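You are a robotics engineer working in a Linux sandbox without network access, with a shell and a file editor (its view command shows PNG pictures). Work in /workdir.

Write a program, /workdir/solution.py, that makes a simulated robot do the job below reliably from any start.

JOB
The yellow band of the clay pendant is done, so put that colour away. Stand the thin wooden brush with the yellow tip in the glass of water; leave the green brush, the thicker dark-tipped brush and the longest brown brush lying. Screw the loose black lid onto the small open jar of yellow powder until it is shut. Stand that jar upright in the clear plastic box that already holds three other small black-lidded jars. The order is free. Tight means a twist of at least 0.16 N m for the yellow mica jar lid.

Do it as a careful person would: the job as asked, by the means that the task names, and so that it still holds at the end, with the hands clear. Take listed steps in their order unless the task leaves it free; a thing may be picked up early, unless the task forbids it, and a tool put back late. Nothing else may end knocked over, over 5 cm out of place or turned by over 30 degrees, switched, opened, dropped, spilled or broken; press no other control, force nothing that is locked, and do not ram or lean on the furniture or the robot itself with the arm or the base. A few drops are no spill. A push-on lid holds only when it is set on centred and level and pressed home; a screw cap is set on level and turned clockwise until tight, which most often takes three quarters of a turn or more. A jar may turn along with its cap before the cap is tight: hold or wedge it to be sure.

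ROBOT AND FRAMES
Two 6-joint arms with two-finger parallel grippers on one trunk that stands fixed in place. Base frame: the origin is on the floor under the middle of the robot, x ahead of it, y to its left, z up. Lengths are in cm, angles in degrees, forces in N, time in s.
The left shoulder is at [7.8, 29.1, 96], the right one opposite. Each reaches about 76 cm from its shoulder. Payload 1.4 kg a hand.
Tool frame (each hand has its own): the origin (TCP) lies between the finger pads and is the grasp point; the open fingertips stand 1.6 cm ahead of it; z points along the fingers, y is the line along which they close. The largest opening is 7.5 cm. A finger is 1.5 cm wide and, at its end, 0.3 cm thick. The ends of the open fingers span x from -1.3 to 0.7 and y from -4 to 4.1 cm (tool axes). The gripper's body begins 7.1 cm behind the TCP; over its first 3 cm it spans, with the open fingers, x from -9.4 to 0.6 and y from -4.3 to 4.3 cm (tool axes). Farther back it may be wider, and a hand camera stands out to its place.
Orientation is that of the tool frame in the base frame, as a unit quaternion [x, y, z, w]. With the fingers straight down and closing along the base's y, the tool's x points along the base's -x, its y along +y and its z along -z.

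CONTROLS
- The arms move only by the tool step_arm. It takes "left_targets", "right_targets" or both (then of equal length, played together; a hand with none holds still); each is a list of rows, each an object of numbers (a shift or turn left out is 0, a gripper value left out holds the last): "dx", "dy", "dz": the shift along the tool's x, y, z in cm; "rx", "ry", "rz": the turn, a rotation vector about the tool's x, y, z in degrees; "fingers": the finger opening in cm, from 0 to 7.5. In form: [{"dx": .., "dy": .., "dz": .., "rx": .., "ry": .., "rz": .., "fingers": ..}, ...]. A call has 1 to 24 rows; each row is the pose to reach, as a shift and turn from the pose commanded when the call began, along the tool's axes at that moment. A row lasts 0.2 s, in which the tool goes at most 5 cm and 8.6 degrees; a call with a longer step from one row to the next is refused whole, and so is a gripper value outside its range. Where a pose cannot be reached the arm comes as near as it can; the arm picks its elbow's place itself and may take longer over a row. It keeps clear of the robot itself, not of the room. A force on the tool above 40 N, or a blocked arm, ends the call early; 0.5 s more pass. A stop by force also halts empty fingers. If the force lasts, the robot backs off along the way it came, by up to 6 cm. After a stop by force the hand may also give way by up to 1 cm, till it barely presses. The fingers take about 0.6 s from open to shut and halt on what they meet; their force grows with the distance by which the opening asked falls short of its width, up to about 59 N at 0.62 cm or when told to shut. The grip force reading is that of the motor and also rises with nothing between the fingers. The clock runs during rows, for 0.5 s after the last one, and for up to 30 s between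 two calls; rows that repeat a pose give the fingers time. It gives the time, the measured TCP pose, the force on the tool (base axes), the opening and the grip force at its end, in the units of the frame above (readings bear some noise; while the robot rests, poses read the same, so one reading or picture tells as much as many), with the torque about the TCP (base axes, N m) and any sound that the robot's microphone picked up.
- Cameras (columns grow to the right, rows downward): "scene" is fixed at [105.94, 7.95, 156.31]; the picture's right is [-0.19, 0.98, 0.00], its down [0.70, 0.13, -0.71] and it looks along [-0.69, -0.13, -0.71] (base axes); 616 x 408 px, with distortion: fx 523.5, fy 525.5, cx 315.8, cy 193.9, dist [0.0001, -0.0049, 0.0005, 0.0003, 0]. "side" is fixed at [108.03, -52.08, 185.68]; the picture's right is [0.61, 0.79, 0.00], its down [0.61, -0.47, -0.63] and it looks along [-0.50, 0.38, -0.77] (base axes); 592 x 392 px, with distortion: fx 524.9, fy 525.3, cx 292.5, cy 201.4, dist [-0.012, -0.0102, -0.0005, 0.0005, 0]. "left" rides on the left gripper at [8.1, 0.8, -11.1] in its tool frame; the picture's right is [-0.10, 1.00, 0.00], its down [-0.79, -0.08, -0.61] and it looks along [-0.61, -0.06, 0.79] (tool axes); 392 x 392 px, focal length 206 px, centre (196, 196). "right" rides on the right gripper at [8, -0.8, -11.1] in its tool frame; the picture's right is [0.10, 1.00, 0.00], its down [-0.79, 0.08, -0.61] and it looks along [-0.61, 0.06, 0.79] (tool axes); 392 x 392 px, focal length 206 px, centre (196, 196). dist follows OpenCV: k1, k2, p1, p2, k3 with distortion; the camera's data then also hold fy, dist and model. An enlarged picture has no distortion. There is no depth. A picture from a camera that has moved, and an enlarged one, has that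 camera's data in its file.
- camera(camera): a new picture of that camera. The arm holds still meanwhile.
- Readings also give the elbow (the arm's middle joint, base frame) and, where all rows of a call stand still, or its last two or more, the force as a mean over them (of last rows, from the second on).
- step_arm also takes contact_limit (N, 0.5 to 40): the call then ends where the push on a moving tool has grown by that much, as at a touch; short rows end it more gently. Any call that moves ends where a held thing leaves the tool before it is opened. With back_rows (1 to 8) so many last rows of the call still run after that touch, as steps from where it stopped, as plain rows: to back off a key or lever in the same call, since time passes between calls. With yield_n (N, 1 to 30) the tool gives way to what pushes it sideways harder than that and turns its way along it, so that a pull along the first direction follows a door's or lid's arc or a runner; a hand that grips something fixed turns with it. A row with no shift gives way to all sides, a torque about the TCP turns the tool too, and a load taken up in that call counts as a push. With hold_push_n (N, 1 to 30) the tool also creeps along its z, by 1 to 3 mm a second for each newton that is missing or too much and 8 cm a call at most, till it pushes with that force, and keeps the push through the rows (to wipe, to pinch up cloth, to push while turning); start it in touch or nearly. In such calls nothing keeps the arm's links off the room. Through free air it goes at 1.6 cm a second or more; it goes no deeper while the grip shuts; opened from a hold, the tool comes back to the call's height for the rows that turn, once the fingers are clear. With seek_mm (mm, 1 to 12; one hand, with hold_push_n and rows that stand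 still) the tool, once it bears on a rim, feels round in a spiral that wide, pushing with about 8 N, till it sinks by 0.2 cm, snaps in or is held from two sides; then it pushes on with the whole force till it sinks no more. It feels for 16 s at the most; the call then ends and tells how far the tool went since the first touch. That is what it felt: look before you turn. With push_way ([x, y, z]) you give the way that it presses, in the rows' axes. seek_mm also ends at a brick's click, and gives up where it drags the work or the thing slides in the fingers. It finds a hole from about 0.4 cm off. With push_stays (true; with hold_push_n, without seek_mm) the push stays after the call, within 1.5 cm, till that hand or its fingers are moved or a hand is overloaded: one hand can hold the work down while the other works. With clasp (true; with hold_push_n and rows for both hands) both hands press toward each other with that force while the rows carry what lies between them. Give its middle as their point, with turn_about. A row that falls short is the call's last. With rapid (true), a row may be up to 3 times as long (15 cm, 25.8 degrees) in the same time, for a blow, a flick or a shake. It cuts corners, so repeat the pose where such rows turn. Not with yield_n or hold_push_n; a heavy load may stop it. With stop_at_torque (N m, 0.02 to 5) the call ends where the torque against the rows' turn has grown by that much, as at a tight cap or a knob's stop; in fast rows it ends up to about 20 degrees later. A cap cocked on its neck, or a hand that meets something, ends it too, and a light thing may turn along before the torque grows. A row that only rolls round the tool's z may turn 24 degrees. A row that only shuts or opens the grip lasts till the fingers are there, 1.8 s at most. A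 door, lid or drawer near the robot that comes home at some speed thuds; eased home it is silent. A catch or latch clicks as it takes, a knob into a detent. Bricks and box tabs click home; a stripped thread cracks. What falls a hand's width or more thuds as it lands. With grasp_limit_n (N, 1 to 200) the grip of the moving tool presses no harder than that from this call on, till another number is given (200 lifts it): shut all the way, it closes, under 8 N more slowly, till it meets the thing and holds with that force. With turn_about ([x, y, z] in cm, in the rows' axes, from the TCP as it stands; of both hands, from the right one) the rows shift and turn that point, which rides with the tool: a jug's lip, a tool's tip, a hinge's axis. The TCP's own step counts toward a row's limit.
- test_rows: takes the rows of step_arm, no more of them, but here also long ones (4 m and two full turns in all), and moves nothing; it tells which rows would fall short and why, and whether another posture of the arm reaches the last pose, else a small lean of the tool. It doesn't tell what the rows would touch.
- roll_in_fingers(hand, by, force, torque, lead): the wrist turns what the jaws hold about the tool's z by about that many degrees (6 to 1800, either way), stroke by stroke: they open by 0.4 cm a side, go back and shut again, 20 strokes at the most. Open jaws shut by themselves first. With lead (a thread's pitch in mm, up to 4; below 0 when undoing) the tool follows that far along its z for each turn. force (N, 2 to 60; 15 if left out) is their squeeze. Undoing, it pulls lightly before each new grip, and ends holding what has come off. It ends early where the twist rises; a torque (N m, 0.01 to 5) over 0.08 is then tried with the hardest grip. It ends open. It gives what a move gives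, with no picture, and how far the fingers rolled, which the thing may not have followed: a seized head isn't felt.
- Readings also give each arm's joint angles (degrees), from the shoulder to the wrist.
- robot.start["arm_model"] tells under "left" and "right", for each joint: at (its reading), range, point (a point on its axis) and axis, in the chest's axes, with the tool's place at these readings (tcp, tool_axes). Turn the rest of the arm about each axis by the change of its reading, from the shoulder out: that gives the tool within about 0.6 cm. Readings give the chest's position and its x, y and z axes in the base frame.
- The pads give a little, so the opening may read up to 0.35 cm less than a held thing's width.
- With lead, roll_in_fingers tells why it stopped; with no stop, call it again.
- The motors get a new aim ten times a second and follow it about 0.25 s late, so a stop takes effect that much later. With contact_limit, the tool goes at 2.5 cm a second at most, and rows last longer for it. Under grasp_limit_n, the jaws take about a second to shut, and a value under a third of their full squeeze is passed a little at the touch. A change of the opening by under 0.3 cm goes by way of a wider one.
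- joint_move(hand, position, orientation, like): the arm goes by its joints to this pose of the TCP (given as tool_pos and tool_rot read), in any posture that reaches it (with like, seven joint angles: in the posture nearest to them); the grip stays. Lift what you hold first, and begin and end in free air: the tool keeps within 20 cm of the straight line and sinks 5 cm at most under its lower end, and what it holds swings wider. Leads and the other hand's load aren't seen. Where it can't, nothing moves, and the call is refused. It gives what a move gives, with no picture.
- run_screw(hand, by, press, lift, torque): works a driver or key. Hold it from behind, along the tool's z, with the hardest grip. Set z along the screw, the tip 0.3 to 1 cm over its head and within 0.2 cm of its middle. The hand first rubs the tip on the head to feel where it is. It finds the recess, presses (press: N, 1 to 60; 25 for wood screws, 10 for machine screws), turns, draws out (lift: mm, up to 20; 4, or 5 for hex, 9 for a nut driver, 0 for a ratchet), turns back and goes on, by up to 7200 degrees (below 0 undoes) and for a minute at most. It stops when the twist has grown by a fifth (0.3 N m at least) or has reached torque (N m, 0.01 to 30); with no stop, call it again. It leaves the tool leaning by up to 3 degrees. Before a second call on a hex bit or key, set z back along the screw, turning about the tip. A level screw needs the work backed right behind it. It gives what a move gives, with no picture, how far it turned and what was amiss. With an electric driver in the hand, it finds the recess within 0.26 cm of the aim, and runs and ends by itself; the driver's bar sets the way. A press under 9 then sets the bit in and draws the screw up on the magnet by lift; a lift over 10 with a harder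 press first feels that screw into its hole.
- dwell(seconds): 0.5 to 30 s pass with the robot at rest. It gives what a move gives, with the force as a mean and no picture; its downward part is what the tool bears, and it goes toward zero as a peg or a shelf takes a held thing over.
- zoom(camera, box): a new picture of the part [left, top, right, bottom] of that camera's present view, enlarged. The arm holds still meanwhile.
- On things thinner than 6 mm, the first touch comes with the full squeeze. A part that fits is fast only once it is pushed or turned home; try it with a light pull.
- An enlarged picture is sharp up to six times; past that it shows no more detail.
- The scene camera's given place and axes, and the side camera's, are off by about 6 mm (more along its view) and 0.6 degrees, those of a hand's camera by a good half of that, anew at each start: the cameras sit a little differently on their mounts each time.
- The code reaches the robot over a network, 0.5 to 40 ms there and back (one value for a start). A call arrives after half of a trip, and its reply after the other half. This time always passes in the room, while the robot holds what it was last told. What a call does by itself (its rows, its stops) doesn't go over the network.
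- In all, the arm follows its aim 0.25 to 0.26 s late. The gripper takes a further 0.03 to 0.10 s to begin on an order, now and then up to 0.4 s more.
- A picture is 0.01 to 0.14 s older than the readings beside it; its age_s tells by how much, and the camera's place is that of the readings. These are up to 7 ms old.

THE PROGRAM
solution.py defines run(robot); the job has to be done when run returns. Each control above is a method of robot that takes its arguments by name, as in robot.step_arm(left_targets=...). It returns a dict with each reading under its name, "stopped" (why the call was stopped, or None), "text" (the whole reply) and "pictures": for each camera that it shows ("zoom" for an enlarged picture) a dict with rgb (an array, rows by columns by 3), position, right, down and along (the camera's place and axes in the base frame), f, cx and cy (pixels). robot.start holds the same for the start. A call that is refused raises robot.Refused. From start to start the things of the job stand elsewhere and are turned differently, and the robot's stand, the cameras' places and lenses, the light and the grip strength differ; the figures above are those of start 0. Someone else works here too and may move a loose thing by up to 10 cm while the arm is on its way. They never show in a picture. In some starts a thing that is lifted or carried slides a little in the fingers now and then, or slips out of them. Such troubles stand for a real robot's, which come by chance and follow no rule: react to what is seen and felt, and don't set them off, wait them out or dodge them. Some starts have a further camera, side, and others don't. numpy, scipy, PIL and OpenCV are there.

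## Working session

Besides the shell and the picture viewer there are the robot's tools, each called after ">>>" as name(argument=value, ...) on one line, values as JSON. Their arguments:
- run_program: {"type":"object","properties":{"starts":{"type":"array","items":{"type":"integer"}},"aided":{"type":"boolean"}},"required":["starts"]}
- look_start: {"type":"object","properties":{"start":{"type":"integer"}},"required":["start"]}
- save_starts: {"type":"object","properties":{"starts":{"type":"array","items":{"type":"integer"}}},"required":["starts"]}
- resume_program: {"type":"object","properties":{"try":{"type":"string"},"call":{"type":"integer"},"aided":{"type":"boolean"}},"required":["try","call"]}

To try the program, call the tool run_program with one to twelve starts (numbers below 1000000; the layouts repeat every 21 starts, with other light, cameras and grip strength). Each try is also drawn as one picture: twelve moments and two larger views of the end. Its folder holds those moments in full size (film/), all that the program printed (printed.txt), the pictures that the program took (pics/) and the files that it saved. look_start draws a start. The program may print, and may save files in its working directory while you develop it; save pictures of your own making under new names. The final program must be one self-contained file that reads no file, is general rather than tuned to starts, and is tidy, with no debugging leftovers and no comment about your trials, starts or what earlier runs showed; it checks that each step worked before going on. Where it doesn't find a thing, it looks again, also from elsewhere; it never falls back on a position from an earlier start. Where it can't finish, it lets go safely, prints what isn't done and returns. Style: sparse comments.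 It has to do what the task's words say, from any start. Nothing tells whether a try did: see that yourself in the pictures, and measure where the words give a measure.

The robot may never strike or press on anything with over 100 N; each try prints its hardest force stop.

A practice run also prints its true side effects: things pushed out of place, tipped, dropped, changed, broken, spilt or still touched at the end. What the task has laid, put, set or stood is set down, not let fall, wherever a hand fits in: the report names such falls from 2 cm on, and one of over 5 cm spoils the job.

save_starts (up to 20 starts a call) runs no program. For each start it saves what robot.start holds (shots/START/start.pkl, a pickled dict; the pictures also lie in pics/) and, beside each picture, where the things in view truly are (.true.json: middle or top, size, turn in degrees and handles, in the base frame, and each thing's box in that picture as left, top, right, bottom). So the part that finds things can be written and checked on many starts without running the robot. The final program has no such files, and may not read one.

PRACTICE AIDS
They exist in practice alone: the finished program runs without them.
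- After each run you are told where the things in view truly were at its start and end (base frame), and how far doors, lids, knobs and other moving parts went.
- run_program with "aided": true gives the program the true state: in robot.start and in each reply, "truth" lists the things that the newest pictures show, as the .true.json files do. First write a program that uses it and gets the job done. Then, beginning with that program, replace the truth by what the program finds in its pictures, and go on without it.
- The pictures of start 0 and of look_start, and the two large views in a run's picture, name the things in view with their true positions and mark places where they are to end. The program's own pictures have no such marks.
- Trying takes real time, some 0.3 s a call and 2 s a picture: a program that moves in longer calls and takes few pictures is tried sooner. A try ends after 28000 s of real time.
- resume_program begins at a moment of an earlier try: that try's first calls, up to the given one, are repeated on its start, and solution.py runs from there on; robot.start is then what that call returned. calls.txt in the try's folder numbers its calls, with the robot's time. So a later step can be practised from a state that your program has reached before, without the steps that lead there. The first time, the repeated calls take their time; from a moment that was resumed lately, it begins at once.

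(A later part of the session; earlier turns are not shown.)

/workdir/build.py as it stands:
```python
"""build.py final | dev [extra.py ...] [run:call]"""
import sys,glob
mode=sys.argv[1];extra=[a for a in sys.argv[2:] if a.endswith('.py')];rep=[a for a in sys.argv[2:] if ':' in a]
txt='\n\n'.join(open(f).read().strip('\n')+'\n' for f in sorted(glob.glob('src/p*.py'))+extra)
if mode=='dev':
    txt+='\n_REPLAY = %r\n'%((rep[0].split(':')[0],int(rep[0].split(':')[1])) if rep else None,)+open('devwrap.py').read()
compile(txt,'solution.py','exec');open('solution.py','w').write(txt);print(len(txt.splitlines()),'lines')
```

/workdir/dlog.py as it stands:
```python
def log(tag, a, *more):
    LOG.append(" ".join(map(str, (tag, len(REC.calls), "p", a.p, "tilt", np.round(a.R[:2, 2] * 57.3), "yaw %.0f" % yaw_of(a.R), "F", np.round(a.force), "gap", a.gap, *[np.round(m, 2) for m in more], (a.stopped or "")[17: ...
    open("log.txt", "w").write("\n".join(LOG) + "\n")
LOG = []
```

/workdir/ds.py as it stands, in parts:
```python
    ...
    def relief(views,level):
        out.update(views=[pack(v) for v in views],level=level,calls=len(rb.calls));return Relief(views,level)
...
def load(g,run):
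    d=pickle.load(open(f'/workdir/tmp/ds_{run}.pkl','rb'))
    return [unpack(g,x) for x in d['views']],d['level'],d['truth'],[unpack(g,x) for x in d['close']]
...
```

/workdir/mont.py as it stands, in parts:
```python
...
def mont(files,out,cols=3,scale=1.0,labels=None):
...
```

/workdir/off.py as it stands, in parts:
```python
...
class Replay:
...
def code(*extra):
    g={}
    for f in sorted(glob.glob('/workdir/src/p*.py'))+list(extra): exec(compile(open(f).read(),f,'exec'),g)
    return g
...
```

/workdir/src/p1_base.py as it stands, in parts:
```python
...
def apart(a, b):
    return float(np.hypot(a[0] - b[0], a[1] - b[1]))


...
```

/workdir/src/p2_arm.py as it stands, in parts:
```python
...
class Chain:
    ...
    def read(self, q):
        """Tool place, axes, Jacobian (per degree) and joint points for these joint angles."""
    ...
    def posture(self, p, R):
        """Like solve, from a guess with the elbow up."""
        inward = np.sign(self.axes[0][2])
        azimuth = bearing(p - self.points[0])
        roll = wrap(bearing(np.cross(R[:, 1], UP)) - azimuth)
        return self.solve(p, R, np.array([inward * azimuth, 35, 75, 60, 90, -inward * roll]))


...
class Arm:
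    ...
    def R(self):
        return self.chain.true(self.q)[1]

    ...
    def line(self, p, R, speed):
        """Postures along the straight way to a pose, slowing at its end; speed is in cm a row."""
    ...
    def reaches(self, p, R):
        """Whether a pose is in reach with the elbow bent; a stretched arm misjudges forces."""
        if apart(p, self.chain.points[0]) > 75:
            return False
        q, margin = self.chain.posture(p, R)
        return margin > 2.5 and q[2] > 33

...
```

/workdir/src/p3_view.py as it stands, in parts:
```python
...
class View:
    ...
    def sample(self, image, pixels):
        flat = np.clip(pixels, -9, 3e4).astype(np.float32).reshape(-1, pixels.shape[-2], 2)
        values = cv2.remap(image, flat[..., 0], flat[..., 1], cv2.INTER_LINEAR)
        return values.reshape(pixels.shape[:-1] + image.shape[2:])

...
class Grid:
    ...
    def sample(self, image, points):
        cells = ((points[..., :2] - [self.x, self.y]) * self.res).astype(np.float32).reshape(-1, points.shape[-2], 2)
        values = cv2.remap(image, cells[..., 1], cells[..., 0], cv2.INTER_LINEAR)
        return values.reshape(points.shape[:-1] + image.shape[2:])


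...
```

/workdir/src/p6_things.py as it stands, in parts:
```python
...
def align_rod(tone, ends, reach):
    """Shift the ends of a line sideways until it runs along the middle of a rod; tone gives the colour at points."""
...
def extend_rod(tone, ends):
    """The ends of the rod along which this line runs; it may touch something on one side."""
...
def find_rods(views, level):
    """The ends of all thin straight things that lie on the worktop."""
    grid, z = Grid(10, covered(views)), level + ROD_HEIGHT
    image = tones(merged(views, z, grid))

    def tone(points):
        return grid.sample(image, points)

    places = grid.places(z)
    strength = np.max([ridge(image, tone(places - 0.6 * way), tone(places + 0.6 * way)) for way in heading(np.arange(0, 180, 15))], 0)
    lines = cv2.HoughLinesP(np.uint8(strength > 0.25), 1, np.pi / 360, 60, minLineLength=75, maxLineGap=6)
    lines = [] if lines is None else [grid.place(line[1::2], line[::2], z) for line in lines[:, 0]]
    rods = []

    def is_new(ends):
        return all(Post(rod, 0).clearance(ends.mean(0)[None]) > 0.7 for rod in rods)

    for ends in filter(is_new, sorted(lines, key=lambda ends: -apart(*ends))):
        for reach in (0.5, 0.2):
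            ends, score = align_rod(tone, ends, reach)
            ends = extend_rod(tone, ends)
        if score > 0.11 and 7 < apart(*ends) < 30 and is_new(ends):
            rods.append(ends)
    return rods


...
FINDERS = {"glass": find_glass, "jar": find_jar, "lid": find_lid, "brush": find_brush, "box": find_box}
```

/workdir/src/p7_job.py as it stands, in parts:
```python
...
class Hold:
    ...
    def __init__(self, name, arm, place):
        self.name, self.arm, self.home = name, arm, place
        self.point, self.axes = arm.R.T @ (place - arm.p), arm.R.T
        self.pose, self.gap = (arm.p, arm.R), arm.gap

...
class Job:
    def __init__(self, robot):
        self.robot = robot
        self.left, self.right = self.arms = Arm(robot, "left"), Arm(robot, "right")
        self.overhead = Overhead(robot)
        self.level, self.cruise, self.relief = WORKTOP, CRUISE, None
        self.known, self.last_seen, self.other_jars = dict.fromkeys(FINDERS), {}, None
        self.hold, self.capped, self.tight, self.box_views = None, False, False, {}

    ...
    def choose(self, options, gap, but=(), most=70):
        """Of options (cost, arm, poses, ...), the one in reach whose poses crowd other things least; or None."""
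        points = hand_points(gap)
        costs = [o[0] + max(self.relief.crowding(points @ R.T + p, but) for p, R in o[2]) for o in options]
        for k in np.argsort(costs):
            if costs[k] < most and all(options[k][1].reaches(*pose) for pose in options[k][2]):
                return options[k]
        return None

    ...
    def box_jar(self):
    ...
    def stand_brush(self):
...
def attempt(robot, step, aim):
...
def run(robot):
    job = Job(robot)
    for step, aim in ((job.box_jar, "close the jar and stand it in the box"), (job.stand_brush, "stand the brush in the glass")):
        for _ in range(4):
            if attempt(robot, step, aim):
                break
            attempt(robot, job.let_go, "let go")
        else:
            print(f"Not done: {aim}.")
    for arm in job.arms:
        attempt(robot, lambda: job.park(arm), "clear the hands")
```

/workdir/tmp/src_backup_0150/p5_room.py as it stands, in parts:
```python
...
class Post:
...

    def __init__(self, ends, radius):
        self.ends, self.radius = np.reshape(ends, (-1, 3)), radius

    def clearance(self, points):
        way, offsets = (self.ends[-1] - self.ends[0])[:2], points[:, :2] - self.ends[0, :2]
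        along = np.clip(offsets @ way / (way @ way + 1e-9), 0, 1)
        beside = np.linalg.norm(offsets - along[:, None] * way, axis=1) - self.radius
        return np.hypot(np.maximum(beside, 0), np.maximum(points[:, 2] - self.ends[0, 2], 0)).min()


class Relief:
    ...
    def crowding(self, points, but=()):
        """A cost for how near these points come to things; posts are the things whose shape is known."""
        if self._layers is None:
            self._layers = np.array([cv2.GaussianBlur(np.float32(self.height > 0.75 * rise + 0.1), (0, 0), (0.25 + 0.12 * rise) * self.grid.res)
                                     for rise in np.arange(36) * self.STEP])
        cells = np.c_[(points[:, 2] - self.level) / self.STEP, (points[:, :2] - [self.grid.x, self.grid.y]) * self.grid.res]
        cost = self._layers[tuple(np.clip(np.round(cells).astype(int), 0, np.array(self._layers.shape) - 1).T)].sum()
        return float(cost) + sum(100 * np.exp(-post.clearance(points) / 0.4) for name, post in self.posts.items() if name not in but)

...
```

```bash
cd /workdir && cat > t17.py <<'E'
import off,numpy as np,pickle,sys
g=off.code('dlog.py');rb=off.Replay(sys.argv[1]);g['REC']=rb
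g['log']=lambda *a:None
job=g['Job'](rb)
try:
    job.box_jar()
except off.End as e: print('END',e)
print(len(rb.calls),job.known)
for k,p in job.relief.posts.items(): print(k,p.ends.ravel(),p.radius)
old=job.choose
def choose(options,gap,but=(),most=70):
    pts=g['hand_points'](gap)
    for o in options:
        print(o[1].side,o[3:],'%.1f'%o[0],[('%.1f'%job.relief.crowding(pts@R.T+p,but),'%.1f'%job.relief.crowding(pts@R.T+p,list(job.relief.posts))) for p,R in o[2]],[o[1].reaches(*q) for q in o[2]],[np.round(o[1].chain.posture(*q)[0]) for q in o[2]][0])
    return old(options,gap,but,most)
job.choose=choose
try: job.stand_brush()
except Exception as e: print(repr(e))
import cv2
cv2.imwrite('tmp/rel.png',cv2.resize(cv2.applyColorMap(np.uint8(np.clip(job.relief.height*30,0,255)),cv2.COLORMAP_JET),None,fx=2.5,fy=2.5,interpolation=0))
E
time python3 t17.py 030_start10
```

```text
171 {'glass': array([34.38, -1.88, 87.78]), 'jar': array([ 62.14, -18.65,  83.68]), 'lid': None, 'brush': array([[30.72, 21.44, 80.53],
       [31.5 ,  1.46, 80.53]]), 'box': array([[ 56.97, -10.75,  83.68],
       [ 67.67, -15.96,  83.68],
       [ 60.7 , -30.25,  83.68],
       [ 50.  , -25.04,  83.68]])}
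glass [34.38 -1.88 87.78] 3.4
brush [30.72 21.44 80.88 31.5   1.46 80.88] 0.35
1 [40.92  3.09 80.88 32.16 24.24 80.88] 0.35
2 [35.79  1.58 80.88 32.32 18.12 80.88] 0.35
3 [53.63 -7.64 80.88 26.04 -4.19 80.88] 0.35
4 [ 29.85 -14.39  80.88  30.67  14.5   80.88] 0.35
5 [52.14 10.44 80.88 41.4  17.03 80.88] 0.35
jar [ 62.14 -18.65  83.68] 1.8
left (10.5, 10) 5.2 [('116.6', '0.1'), ('0.8', '0.0')] [np.True_, np.True_] [ 38.  23. 115.  39.  82. -50.]
left (10.5, 20) 6.2 [('118.8', '0.1'), ('0.8', '0.0')] [np.True_, np.True_] [ 33.  18. 123.  31.  73. -53.]
left (11.5, 10) 4.2 [('113.9', '0.1'), ('0.8', '0.0')] [np.True_, np.True_] [ 39.  24. 114.  39.  82. -49.]
left (11.5, 20) 5.2 [('113.4', '0.1'), ('0.7', '0.0')] [np.True_, np.True_] [ 35.  19. 121.  31.  74. -52.]
left (12.5, 10) 5.3 [('115.7', '0.5'), ('0.8', '0.1')] [np.True_, np.True_] [ 40.  25. 112.  40.  82. -47.]
left (12.5, 20) 6.3 [('109.8', '0.4'), ('0.7', '0.0')] [np.True_, np.True_] [ 36.  20. 120.  31.  74. -50.]
left (13.5, 10) 6.4 [('190.7', '0.2'), ('1.8', '0.1')] [np.True_, np.True_] [ 41.  26. 110.  40.  82. -46.]
left (13.5, 20) 7.4 [('108.8', '0.2'), ('0.7', '0.0')] [np.True_, np.True_] [ 37.  21. 118.  31.  74. -49.]
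right (10.5, 10) 6.8 [('116.6', '0.1'), ('0.8', '0.0')] [False, False] [ 58.  53.  64.  71.  98. 146.]
right (10.5, 20) 7.8 [('118.8', '0.1'), ('0.8', '0.0')] [False, False] [ 61.  67.  38.  92. 103. 150.]
right (11.5, 10) 5.7 [('113.9', '0.1'), ('0.8', '0.0')] [False, False] [ 58.  51.  68.  69.  98. 146.]
right (11.5, 20) 6.7 [('113.4', '0.1'), ('0.7', '0.0')] [False, False] [ 60.  63.  46.  88. 103. 149.]
right (12.5, 10) 6.6 [('115.7', '0.5'), ('0.8', '0.1')] [False, False] [ 57.  48.  72.  67.  98. 145.]
right (12.5, 20) 7.6 [('109.8', '0.4'), ('0.7', '0.0')] [False, False] [ 59.  59.  52.  85. 103. 148.]
right (13.5, 10) 7.5 [('190.7', '0.2'), ('1.8', '0.1')] [False, False] [ 56.  47.  75.  65.  98. 144.]
right (13.5, 20) 8.6 [('108.8', '0.2'), ('0.7', '0.0')] [False, False] [ 59.  57.  57.  82. 103. 148.]
Trouble('there is no way to grip the brush')
real	0m21.965s
user	0m26.584s
sys	0m0.974s
```

```bash
cd /workdir && for s in 10 11 12 13 14 16 17 21; do python3 ds2.py 030_start$s; done 2>&1 | tail -8; cat ds.py; ls -la tmp/*.pkl | head -40
```

```text
030_start10 36
030_start11 42
030_start12 42
030_start13 44
030_start14 44
030_start16 42
030_start17 42
030_start21 42
"""ds.py run.. : replay a run with its own code; cache survey views and later close-ups with truth in tmp/ds_RUN.pkl"""
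import sys,pickle,off,numpy as np
def things(r):
    t=r.get('truth') if isinstance(r,dict) else None
    return {x['name']:x for x in (t['things'] if isinstance(t,dict) else t or [])}
def pack(v): return dict(rgb=v.rgb,C=v.C,R=v.R,f=v.f,c=v.c,mask=v.mask.copy(),side=v.arm.side if v.arm else None,tool=getattr(v,'tool',None),n=getattr(v,'n',0),gap=getattr(v,'gap',0))
def build(run):
    g={};exec(compile(open(f'/workdir/runs/{run}/solution.py').read().split('\n_REPLAY =')[0],'own','exec'),g)
    rb=off.Replay(run);g['REC']=rb;out=dict(close=[]);g['log']=lambda *a:None
    Arm,Job=g['Arm'],g['Job'];look=Arm.look;Relief=g['Relief']
    def relief(views,level):
        out.update(views=[pack(v) for v in views],level=level,calls=len(rb.calls));return Relief(views,level)
    def look2(self,box=None):
        v=look(self,box);v.n=len(rb.calls);v.gap=self.gap
        if 'views' in out: out['close'].append(dict(pack(v),truth=things(rb.calls[-1][2]),held=(J[0].hold.place,J[0].hold.arm.R,J[0].hold.point) if J[0].hold else None))
        return v
    olook=g['Overhead'].look;out['scene']=[]
    def olook2(self,*a,**k):
        v=olook(self,*a,**k);v.n=len(rb.calls)
        if 'views' in out: out['scene'].append(dict(pack(v),truth=things(rb.calls[-1][2])))
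        return v
    init=Job.__init__
    def init2(self,r): init(self,r);J.append(self)
    J=[];Job.__init__=init2;g['Overhead'].look=olook2
    g['Relief']=relief;Arm.look=look2
    try: g['run'](rb)
    except off.End as e: print('END',e)
    t=things(rb.start)
    for c in rb.calls[:out['calls']]: t={**things(c[2]),**t}
    out['truth']=t;pickle.dump(out,open(f'tmp/ds_{run}.pkl','wb'));print(run,out['level'],len(out['views']),len(out['close']),len(t))
def unpack(g,x):
    v=g['View'].__new__(g['View']);v.__dict__.update(x);v.arm=x['side'];return v
def scenes(g,run): return [unpack(g,x) for x in pickle.load(open(f'/workdir/tmp/ds_{run}.pkl','rb'))['scene']]
def load(g,run):
    d=pickle.load(open(f'/workdir/tmp/ds_{run}.pkl','rb'))
    return [unpack(g,x) for x in d['views']],d['level'],d['truth'],[unpack(g,x) for x in d['close']]
RUNS=['026_start0']+['027_start%d'%k for k in (1,2,3,4,5,6,7,9)]
if __name__=='__main__':
    for r in sys.argv[1:] or RUNS: build(r)
-rw-r--r-- 1 agent agent  13917060 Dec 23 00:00 tmp/ds_012_start0.pkl
-rw-r--r-- 1 agent agent  22356821 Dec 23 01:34 tmp/ds_026_start0.pkl
-rw-r--r-- 1 agent agent  22780667 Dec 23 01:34 tmp/ds_027_start1.pkl
-rw-r--r-- 1 agent agent  21664402 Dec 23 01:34 tmp/ds_027_start2.pkl
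-rw-r--r-- 1 agent agent  25234436 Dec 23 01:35 tmp/ds_027_start3.pkl
-rw-r--r-- 1 agent agent  20688528 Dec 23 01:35 tmp/ds_027_start4.pkl
-rw-r--r-- 1 agent agent  21801894 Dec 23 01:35 tmp/ds_027_start5.pkl
-rw-r--r-- 1 agent agent  21511385 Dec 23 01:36 tmp/ds_027_start6.pkl
-rw-r--r-- 1 agent agent  26550638 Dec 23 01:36 tmp/ds_027_start7.pkl
-rw-r--r-- 1 agent agent  23478722 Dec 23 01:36 tmp/ds_027_start9.pkl
-rw-r--r-- 1 agent agent    872340 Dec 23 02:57 tmp/lag.pkl
-rw-r--r-- 1 agent agent    100940 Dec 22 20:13 tmp/sfm.pkl
-rw-r--r-- 1 agent agent 183869317 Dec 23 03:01 tmp/v_029_start10.pkl
-rw-r--r-- 1 agent agent  26270840 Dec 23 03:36 tmp/v_030_start10.pkl
-rw-r--r-- 1 agent agent  27188612 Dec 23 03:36 tmp/v_030_start11.pkl
-rw-r--r-- 1 agent agent  24971084 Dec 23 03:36 tmp/v_030_start12.pkl
-rw-r--r-- 1 agent agent  32342771 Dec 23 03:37 tmp/v_030_start13.pkl
-rw-r--r-- 1 agent agent  31222944 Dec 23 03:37 tmp/v_030_start14.pkl
-rw-r--r-- 1 agent agent  24175668 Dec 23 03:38 tmp/v_030_start16.pkl
-rw-r--r-- 1 agent agent  30950734 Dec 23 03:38 tmp/v_030_start17.pkl
-rw-r--r-- 1 agent agent  27981867 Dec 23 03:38 tmp/v_030_start21.pkl
```

```bash
cd /workdir && cat > sv.py <<'E'
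"""surveys(g): yields (name, views, level, truth) of all cached first surveys"""
import ds,ds2,glob,os
def surveys(g,only=None):
    for r in ds.RUNS:
        if only and not any(r.endswith(o) for o in only): continue
        v,l,t,_=ds.load(g,r);yield r,v,l,t
    for f in sorted(glob.glob('/workdir/tmp/v_0[3-9]*.pkl')):
        r=os.path.basename(f)[2:-4]
        if only and not any(r.endswith(o) for o in only): continue
        V=ds2.load(g,r);v=V[:12];t={}
        for x in v: t={**x.truth,**t}
        yield r,v,V[12].level,t
E
cat > t18.py <<'E'
import off,sv,numpy as np,cv2,mont,sys
g=off.code();ims=[];lab=[]
for r,views,level,t in sv.surveys(g,sys.argv[1:]):
    grid=g['Grid'](10,(24,62,-18,32));z=level+0.45
    im=np.uint8(g['merged'](views,z,grid)).copy()
    rods=g['find_rods'](views,level)
    for k,e in enumerate(rods):
        c=np.round((e[:,1::-1]-[grid.y,grid.x])*grid.res).astype(int)
        cv2.line(im,tuple(c[0]),tuple(c[1]),(255,0,0),1);cv2.putText(im,str(k),tuple(c[0]),0,.5,(255,0,255))
    ims.append(im);lab.append(r);print(r,len(rods))
mont.mont(ims,'tmp/m.png',4 if len(ims)>4 else 2,1.0 if len(ims)>4 else 1.5,lab)
E
python3 t18.py
```

```text
026_start0 8
027_start1 12
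027_start2 5
027_start3 11
027_start4 9
027_start5 7
027_start6 9
027_start7 7
027_start9 8
030_start10 6
030_start11 6
030_start12 5
030_start13 7
030_start14 5
030_start16 7
030_start17 8
030_start21 6
```

View /workdir/tmp/m.png

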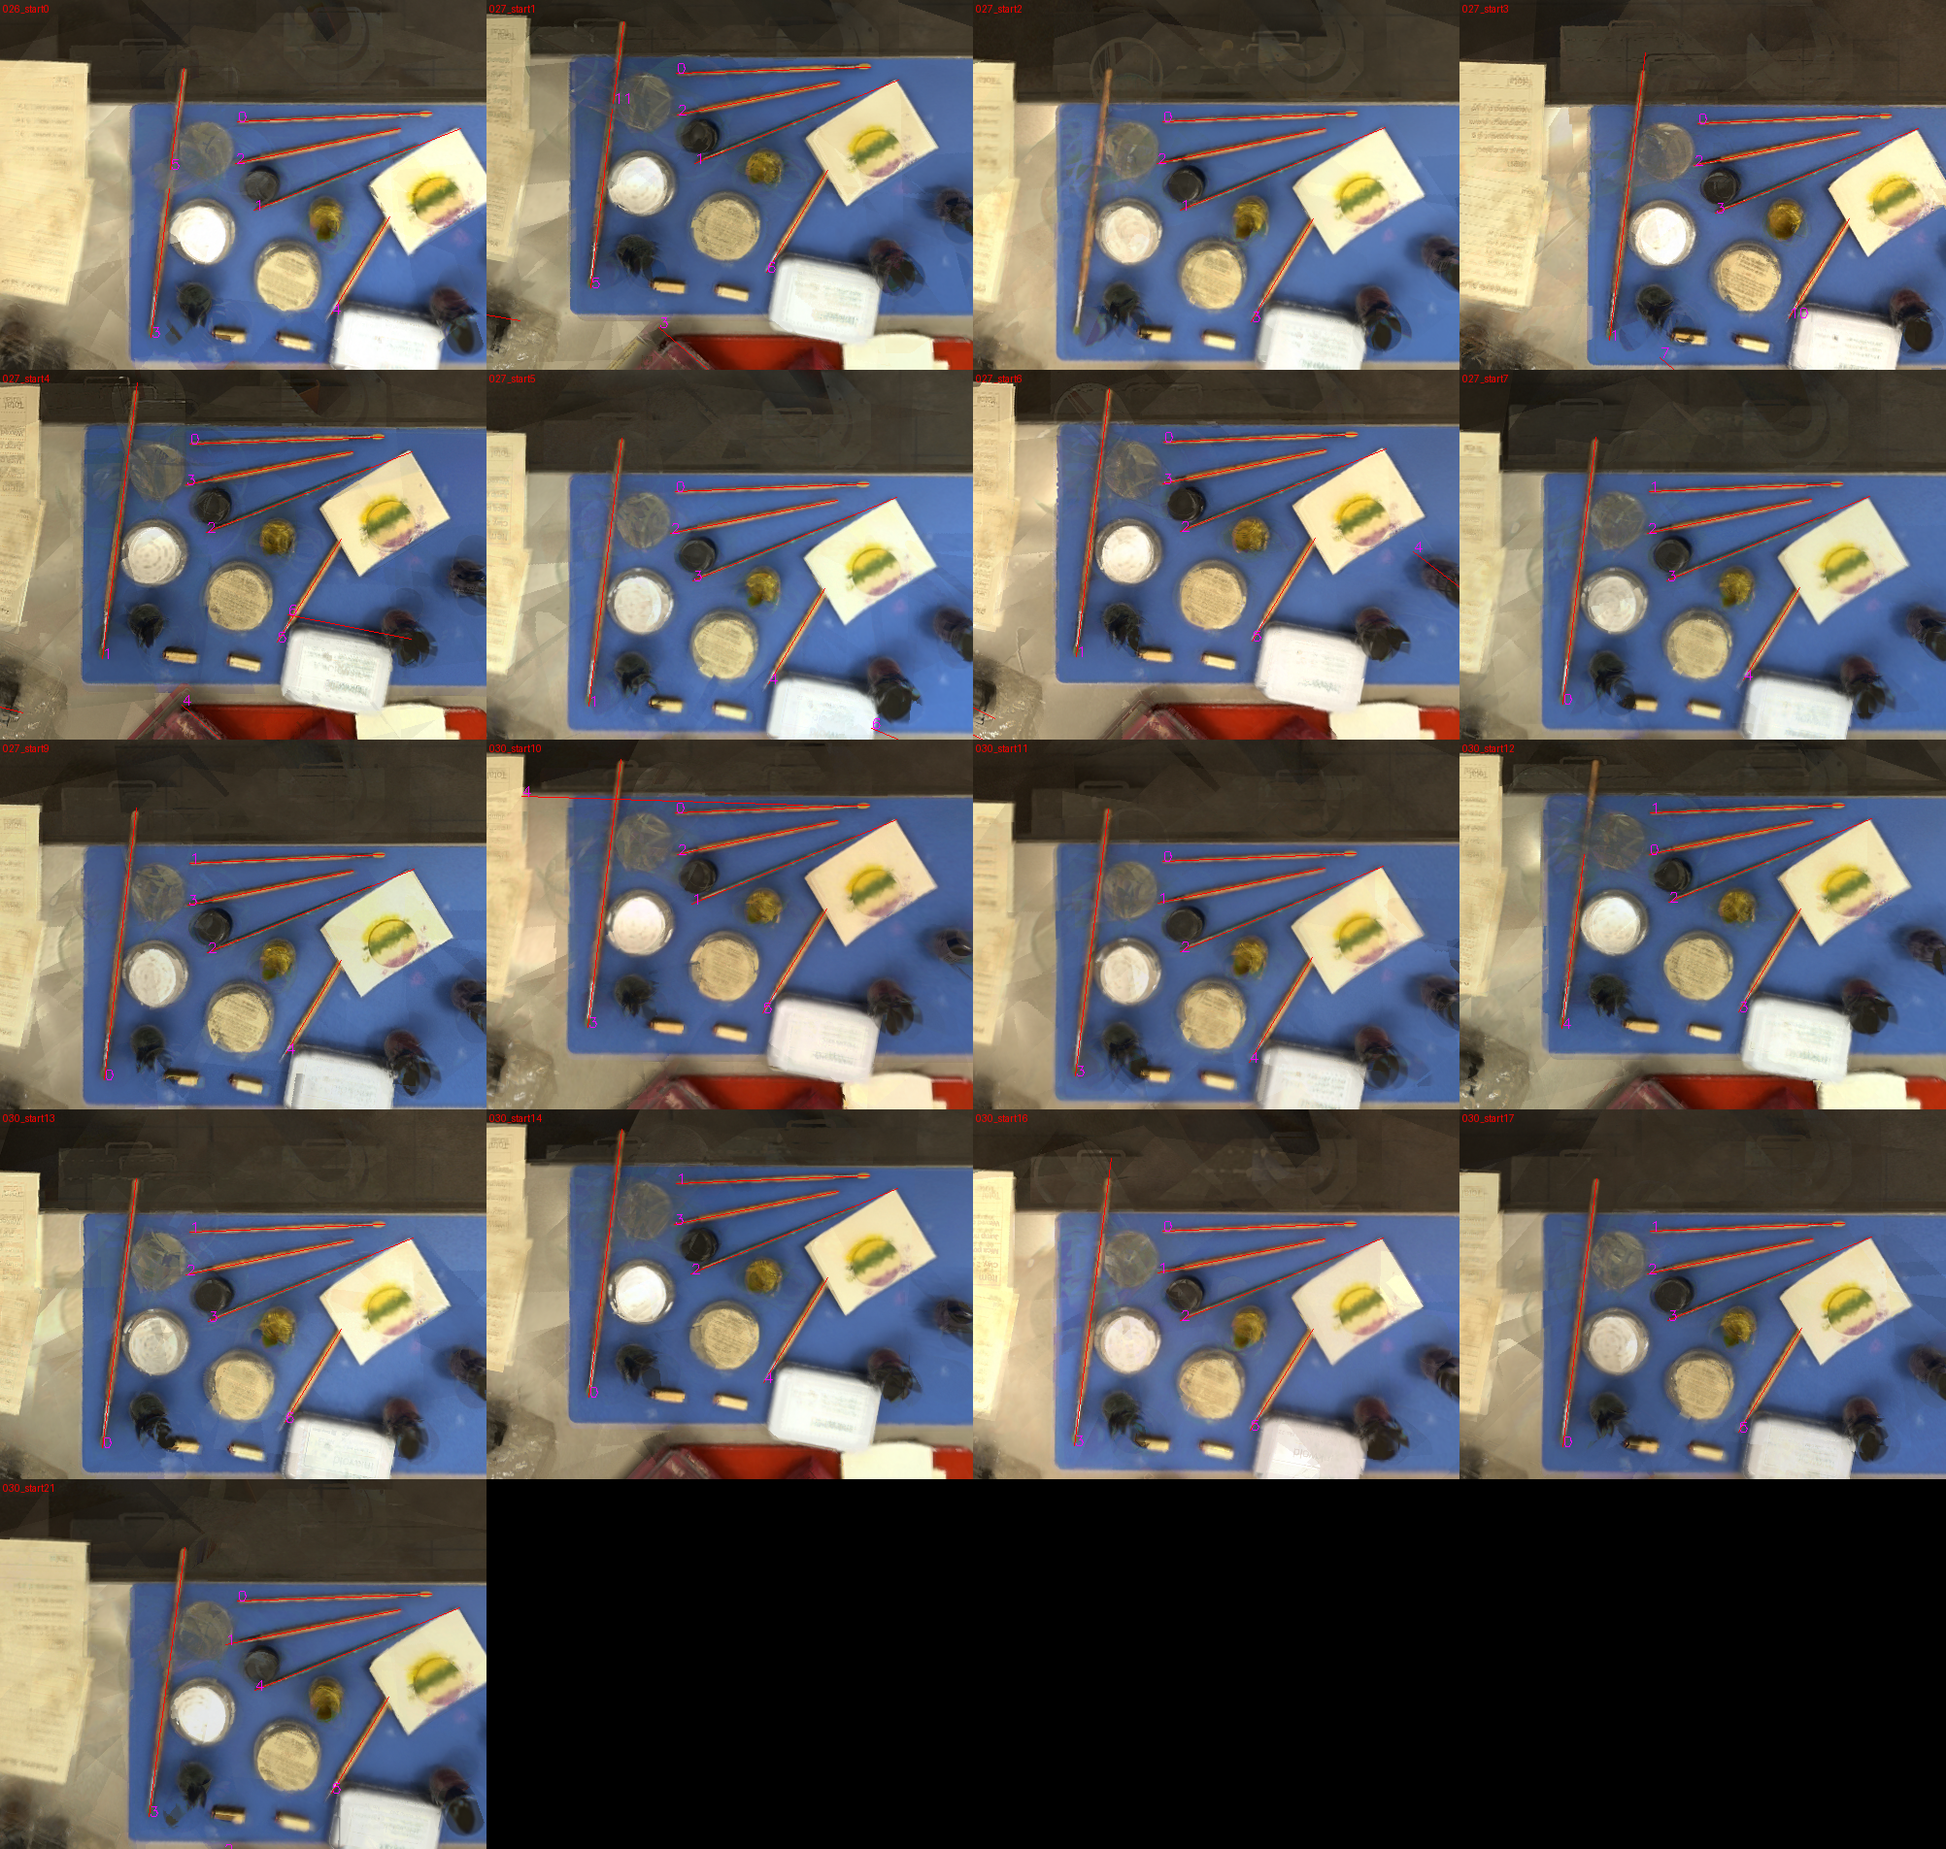

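```bash
cd /workdir && cat > t19.py <<'E'
import off,sv,numpy as np,cv2,mont,sys
g=off.code();ims=[];lab=[]
for r,views,level,t in sv.surveys(g,sys.argv[1:]):
    grid=g['Grid'](10,g['covered'](views));z=level+0.45
    image=g['tones'](g['merged'](views,z,grid));tone=lambda p:grid.sample(image,p)
    rods=g['find_rods'](views,level);out=[]
    for k,e in enumerate(rods):
        pts=np.linspace(*e,40);ac=g['unit'](np.cross(e[1]-e[0],g['UP']))
        sides=[tone(pts+o*ac) for o in(-.6,.6)]
        rd=np.max([g['ridge'](tone(pts+o*ac),*sides) for o in(-.15,0,.15)],0)
        near=min(t.values(),key=lambda x:g['apart'](x.get('centre',x.get('top')),e.mean(0)))
        ok=g['apart'](near.get('centre',near.get('top')),e.mean(0))<4 and ('brush' in near['name'] or 'tool' in near['name']) and 'glass' not in near['name']
        out.append(f"{'T' if ok else 'f'}{g['apart'](*e):.0f}:{np.median(rd):.2f}/{np.percentile(rd,30):.2f}")
    print(r,' '.join(out))
print(list(t))
E
python3 t19.py
```

```text
026_start0 T20:0.88/0.81 T23:0.41/0.00 T17:0.89/0.82 f15:0.70/0.42 T12:0.79/0.74 f11:0.47/0.25 f8:0.23/0.00 f10:0.71/0.51
027_start1 T20:0.98/0.79 T23:0.33/0.09 T17:1.12/1.05 f14:0.26/0.02 f18:0.06/0.00 f19:0.52/0.35 T12:0.95/0.79 f11:0.61/0.50 f10:0.04/0.00 f10:0.60/0.28 f10:0.50/0.11 f9:0.66/0.40
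027_start2 T20:0.87/0.80 T23:0.36/0.00 T18:0.91/0.82 T12:0.87/0.75 f12:0.51/0.44
027_start3 T20:0.90/0.82 T30:0.58/0.38 T17:0.92/0.81 T23:0.36/0.05 f20:0.09/0.00 f13:0.66/0.54 f11:0.40/0.32 f22:0.03/0.00 f14:0.55/0.03 f20:0.00/0.00 T12:1.01/0.95
027_start4 T20:0.94/0.86 T29:0.62/0.49 T23:0.31/0.00 T18:1.08/1.03 f12:0.33/0.24 T13:1.06/0.86 f13:0.19/0.13 f10:0.06/0.00 f12:0.53/0.23
027_start5 T20:0.88/0.79 T28:0.54/0.42 T18:0.88/0.78 T23:0.35/0.13 T11:0.86/0.77 f11:0.77/0.60 f12:0.00/0.00
027_start6 T20:0.99/0.85 T28:0.66/0.51 T23:0.28/0.07 T17:1.06/0.98 f20:0.10/0.00 T12:0.97/0.73 f10:0.76/0.52 f10:0.13/0.01 f10:0.18/0.00
027_start7 T28:0.61/0.45 T20:0.86/0.73 T17:0.89/0.80 T23:0.32/0.00 T11:0.80/0.74 f11:0.47/0.22 f7:1.76/1.37
027_start9 T28:0.59/0.47 T20:0.88/0.80 T23:0.46/0.04 T17:0.90/0.80 T11:0.84/0.77 f15:0.00/0.00 f11:0.81/0.57 f10:0.15/0.00
030_start10 T20:0.82/0.77 T23:0.29/0.15 T17:0.97/0.89 T28:0.54/0.43 f29:0.00/0.00 T13:0.85/0.70
030_start11 T20:0.86/0.74 T18:0.82/0.74 T23:0.31/0.00 T28:0.54/0.40 T13:0.81/0.67 f11:0.47/0.43
030_start12 T17:1.02/0.91 T20:0.86/0.72 T23:0.28/0.07 T12:0.93/0.75 f18:0.47/0.37
030_start13 T28:0.72/0.57 T20:0.92/0.77 T18:0.92/0.84 T23:0.27/0.00 f14:0.95/0.14 f17:0.20/0.08 T11:0.84/0.75
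030_start14 T28:0.63/0.49 T20:0.96/0.83 T23:0.28/0.04 T17:1.03/0.95 T13:0.89/0.77
030_start16 T20:0.88/0.80 T18:0.90/0.79 T23:0.22/0.06 T30:0.59/0.26 f10:0.48/0.32 T12:0.78/0.57 f10:0.06/0.00
030_start17 T28:0.59/0.53 T20:0.88/0.81 T17:0.92/0.85 T23:0.32/0.02 f14:0.79/0.23 T13:0.90/0.63 f15:0.34/0.00 f13:0.47/0.21
030_start21 T20:0.83/0.75 T18:0.79/0.72 f19:0.27/0.13 T28:0.60/0.34 T23:0.34/0.00 T12:0.85/0.82
['round paint brush', 'water cup', 'yellow mica jar', 'clear pigment box', 'brush water glass', 'long paint brush', 'glitter pot lid', 'glitter pot', 'green mica jar lid', 'yellow mica jar lid', 'green mica jar', 'packing slip', 'bead pot lid', 'short paint brush', 'bead pot', 'letter stamp', 'silver mica jar lid', 'gold mica jar lid', 'clay scrap', 'gold mica jar', 'clear plastic bag', 'clay offcut', 'silver mica jar', 'copper mica jar lid', 'copper mica jar', 'order form', 'glaze pot lid', 'paper scrap', 'oval clay pendant', 'thin paint brush', 'silicone mat', 'needle tool', 'purple mica jar lid', 'pink mica jar lid', 'purple mica jar', 'pink mica jar', 'paper wipe']
```

```bash
cd /workdir && python3 - <<'E'
import re
p='src/p6_things.py';s=open(p).read()
s=s.replace("""            ends, score = align_rod(tone, ends, reach)
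            ends = extend_rod(tone, ends)
        if score > 0.11 and 7 < apart(*ends) < 30 and is_new(ends):""","""            ends = extend_rod(tone, align_rod(tone, ends, reach)[0])
        if 7 < apart(*ends) < 32 and is_new(ends) and align_rod(tone, ends, 0.1)[1] > 0.1:""")
open(p,'w').write(s)
p='src/p5_room.py';s=open(p).read()
s=s.replace("""    def __init__(self, ends, radius):
        self.ends, self.radius = np.reshape(ends, (-1, 3)), radius
""","""    def __init__(self, ends, radius):
        self.ends, self.radius = np.reshape(ends, (-1, 3)), radius
        self.weight = 100 if len(self.ends) == 1 else 45
""")
s=s.replace("sum(100 * np.exp(-post.clearance(points) / 0.4)","sum(post.weight * np.exp(-post.clearance(points) / 0.4)")
open(p,'w').write(s)
p='src/p7_job.py';s=open(p).read()
s=s.replace("""            attempt(robot, job.let_go, "let go")
""","""            attempt(robot, job.let_go, "let go")
            job.known = dict.fromkeys(FINDERS)
""")
open(p,'w').write(s)
E
python3 t19.py | cut -c1-200 | head -17; python3 build.py dev dlog.py
```

```text
026_start0 T20:0.88/0.81 T23:0.41/0.00 T17:0.89/0.82 f15:0.70/0.42 T12:0.79/0.74 f11:0.47/0.25 f8:0.23/0.00 f10:0.71/0.51
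027_start1 T20:0.98/0.79 T23:0.33/0.09 T17:1.12/1.05 f14:0.26/0.02 f18:0.06/0.00 f19:0.52/0.35 T12:0.95/0.79 f11:0.61/0.50 f10:0.04/0.00 f10:0.60/0.28 f10:0.50/0.11 f9:0.66/0.40
027_start2 T20:0.87/0.80 T23:0.36/0.00 T18:0.91/0.82 T32:0.46/0.27 T12:0.87/0.75 f12:0.51/0.44
027_start3 T20:0.90/0.82 T30:0.58/0.38 T17:0.92/0.81 T23:0.36/0.05 f20:0.09/0.00 f30:0.00/0.00 f13:0.66/0.54 f11:0.40/0.32 f22:0.03/0.00 f14:0.55/0.03 f20:0.00/0.00 T12:1.01/0.95
027_start4 T20:0.94/0.86 T29:0.62/0.49 T23:0.31/0.00 T18:1.08/1.03 f12:0.33/0.24 f32:0.15/0.00 T13:1.06/0.86 f13:0.19/0.13 f10:0.06/0.00 f12:0.53/0.23
027_start5 T20:0.88/0.79 T28:0.54/0.42 T18:0.88/0.78 T23:0.35/0.13 T11:0.86/0.77 f11:0.77/0.60
027_start6 T20:0.99/0.85 T28:0.66/0.51 T23:0.28/0.07 T17:1.06/0.98 f20:0.10/0.00 T12:0.97/0.73 f10:0.76/0.52 f10:0.13/0.01 f10:0.18/0.00
027_start7 T28:0.61/0.45 T20:0.86/0.73 T17:0.89/0.80 T23:0.32/0.00 T11:0.80/0.74 f11:0.47/0.22 f7:1.76/1.37
027_start9 T28:0.59/0.47 T20:0.88/0.80 T23:0.46/0.04 T17:0.90/0.80 T11:0.84/0.77 f15:0.00/0.00 f11:0.81/0.57 f10:0.15/0.00 f31:0.08/0.04
030_start10 T20:0.82/0.77 T23:0.29/0.15 T17:0.97/0.89 T28:0.54/0.43 T13:0.85/0.70
030_start11 T20:0.86/0.74 T18:0.82/0.74 T23:0.31/0.00 T28:0.54/0.40 T13:0.81/0.67 f11:0.47/0.43
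030_start12 T17:1.02/0.91 T20:0.86/0.72 T23:0.28/0.07 T12:0.93/0.75 f18:0.47/0.37
030_start13 T28:0.72/0.57 T20:0.92/0.77 T18:0.92/0.84 T23:0.27/0.00 f14:0.95/0.14 f17:0.20/0.08 T11:0.84/0.75
030_start14 T28:0.63/0.49 T20:0.96/0.83 T23:0.28/0.04 T17:1.03/0.95 T13:0.89/0.77
030_start16 T20:0.88/0.80 T18:0.90/0.79 T23:0.22/0.06 T30:0.59/0.26 f10:0.48/0.32 T12:0.78/0.57 f10:0.06/0.00
030_start17 T28:0.59/0.53 T20:0.88/0.81 T17:0.92/0.85 T23:0.32/0.02 f14:0.79/0.23 T13:0.90/0.63 f15:0.34/0.00 f13:0.47/0.21
030_start21 T20:0.83/0.75 T18:0.79/0.72 f19:0.27/0.13 T28:0.60/0.34 T23:0.34/0.00 T12:0.85/0.82
1693 lines
```

```bash
cd /workdir && python3 - <<'E'
p='src/p6_things.py';s=open(p).read()
s=s.replace("""align_rod(tone, ends, 0.1)[1] > 0.1:""","""np.median(grid.sample(strength, np.linspace(*ends, 40))) > 0.16:""")
open(p,'w').write(s)
E
python3 t19.py | cut -c1-200 | head -17; python3 build.py dev dlog.py
```

```text
026_start0 T20:0.88/0.81 T23:0.41/0.00 T17:0.89/0.82 f15:0.70/0.42 T12:0.79/0.74 f11:0.47/0.25 f8:0.23/0.00 f19:0.05/0.00 f10:0.71/0.51
027_start1 T20:0.98/0.79 T23:0.33/0.09 T17:1.12/1.05 f14:0.26/0.02 f18:0.06/0.00 f19:0.52/0.35 T12:0.95/0.79 f11:0.61/0.50 f10:0.04/0.00 f10:0.60/0.28 f10:0.50/0.11 f9:0.66/0.40
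027_start2 T20:0.87/0.80 T23:0.36/0.00 T18:0.91/0.82 T32:0.46/0.27 T12:0.87/0.75 f12:0.51/0.44
027_start3 T20:0.90/0.82 T30:0.58/0.38 T17:0.92/0.81 T23:0.36/0.05 f20:0.09/0.00 f25:0.00/0.00 f13:0.66/0.54 f11:0.40/0.32 f14:0.55/0.03 f20:0.00/0.00 T12:1.01/0.95
027_start4 T20:0.94/0.86 T29:0.62/0.49 T23:0.31/0.00 T18:1.08/1.03 f12:0.33/0.24 T13:1.06/0.86 f11:0.10/0.00 f13:0.19/0.13 f10:0.00/0.00 f12:0.53/0.23
027_start5 T20:0.88/0.79 T28:0.54/0.42 T18:0.88/0.78 T23:0.35/0.13 T11:0.86/0.77 f11:0.77/0.60 f8:0.00/0.00
027_start6 T20:0.99/0.85 T28:0.66/0.51 T23:0.28/0.07 T17:1.06/0.98 T12:0.97/0.73 f10:0.76/0.52 f10:0.13/0.01 f23:0.00/0.00 f10:0.18/0.00
027_start7 T28:0.61/0.45 T20:0.86/0.73 T17:0.89/0.80 T23:0.32/0.00 T11:0.80/0.74 f11:0.47/0.22 f7:1.76/1.37
027_start9 T28:0.59/0.47 T20:0.88/0.80 T23:0.46/0.04 T17:0.90/0.80 T11:0.84/0.77 f15:0.00/0.00 f11:0.81/0.57
030_start10 T20:0.82/0.77 T23:0.29/0.15 T17:0.97/0.89 T28:0.54/0.43 T13:0.85/0.70
030_start11 T20:0.86/0.74 T18:0.82/0.74 T23:0.31/0.00 T28:0.54/0.40 T13:0.81/0.67 f11:0.47/0.43
030_start12 T17:1.02/0.91 T20:0.86/0.72 T23:0.28/0.07 T12:0.93/0.75 f18:0.47/0.37 f14:0.00/0.00
030_start13 T28:0.72/0.57 T20:0.92/0.77 T18:0.92/0.84 T23:0.27/0.00 f14:0.95/0.14 f17:0.20/0.08 T11:0.84/0.75
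030_start14 T28:0.63/0.49 T20:0.96/0.83 T23:0.28/0.04 T17:1.03/0.95 T13:0.89/0.77
030_start16 T20:0.88/0.80 T18:0.90/0.79 T23:0.22/0.06 T30:0.59/0.26 f10:0.48/0.32 T12:0.78/0.57
030_start17 T28:0.59/0.53 T20:0.88/0.81 T17:0.92/0.85 T23:0.32/0.02 f14:0.79/0.23 T13:0.90/0.63 f15:0.34/0.00 f13:0.47/0.21 f9:0.00/0.00
030_start21 T20:0.83/0.75 T18:0.79/0.72 f19:0.27/0.13 T28:0.60/0.34 T23:0.34/0.00 T12:0.85/0.82
1693 lines
```

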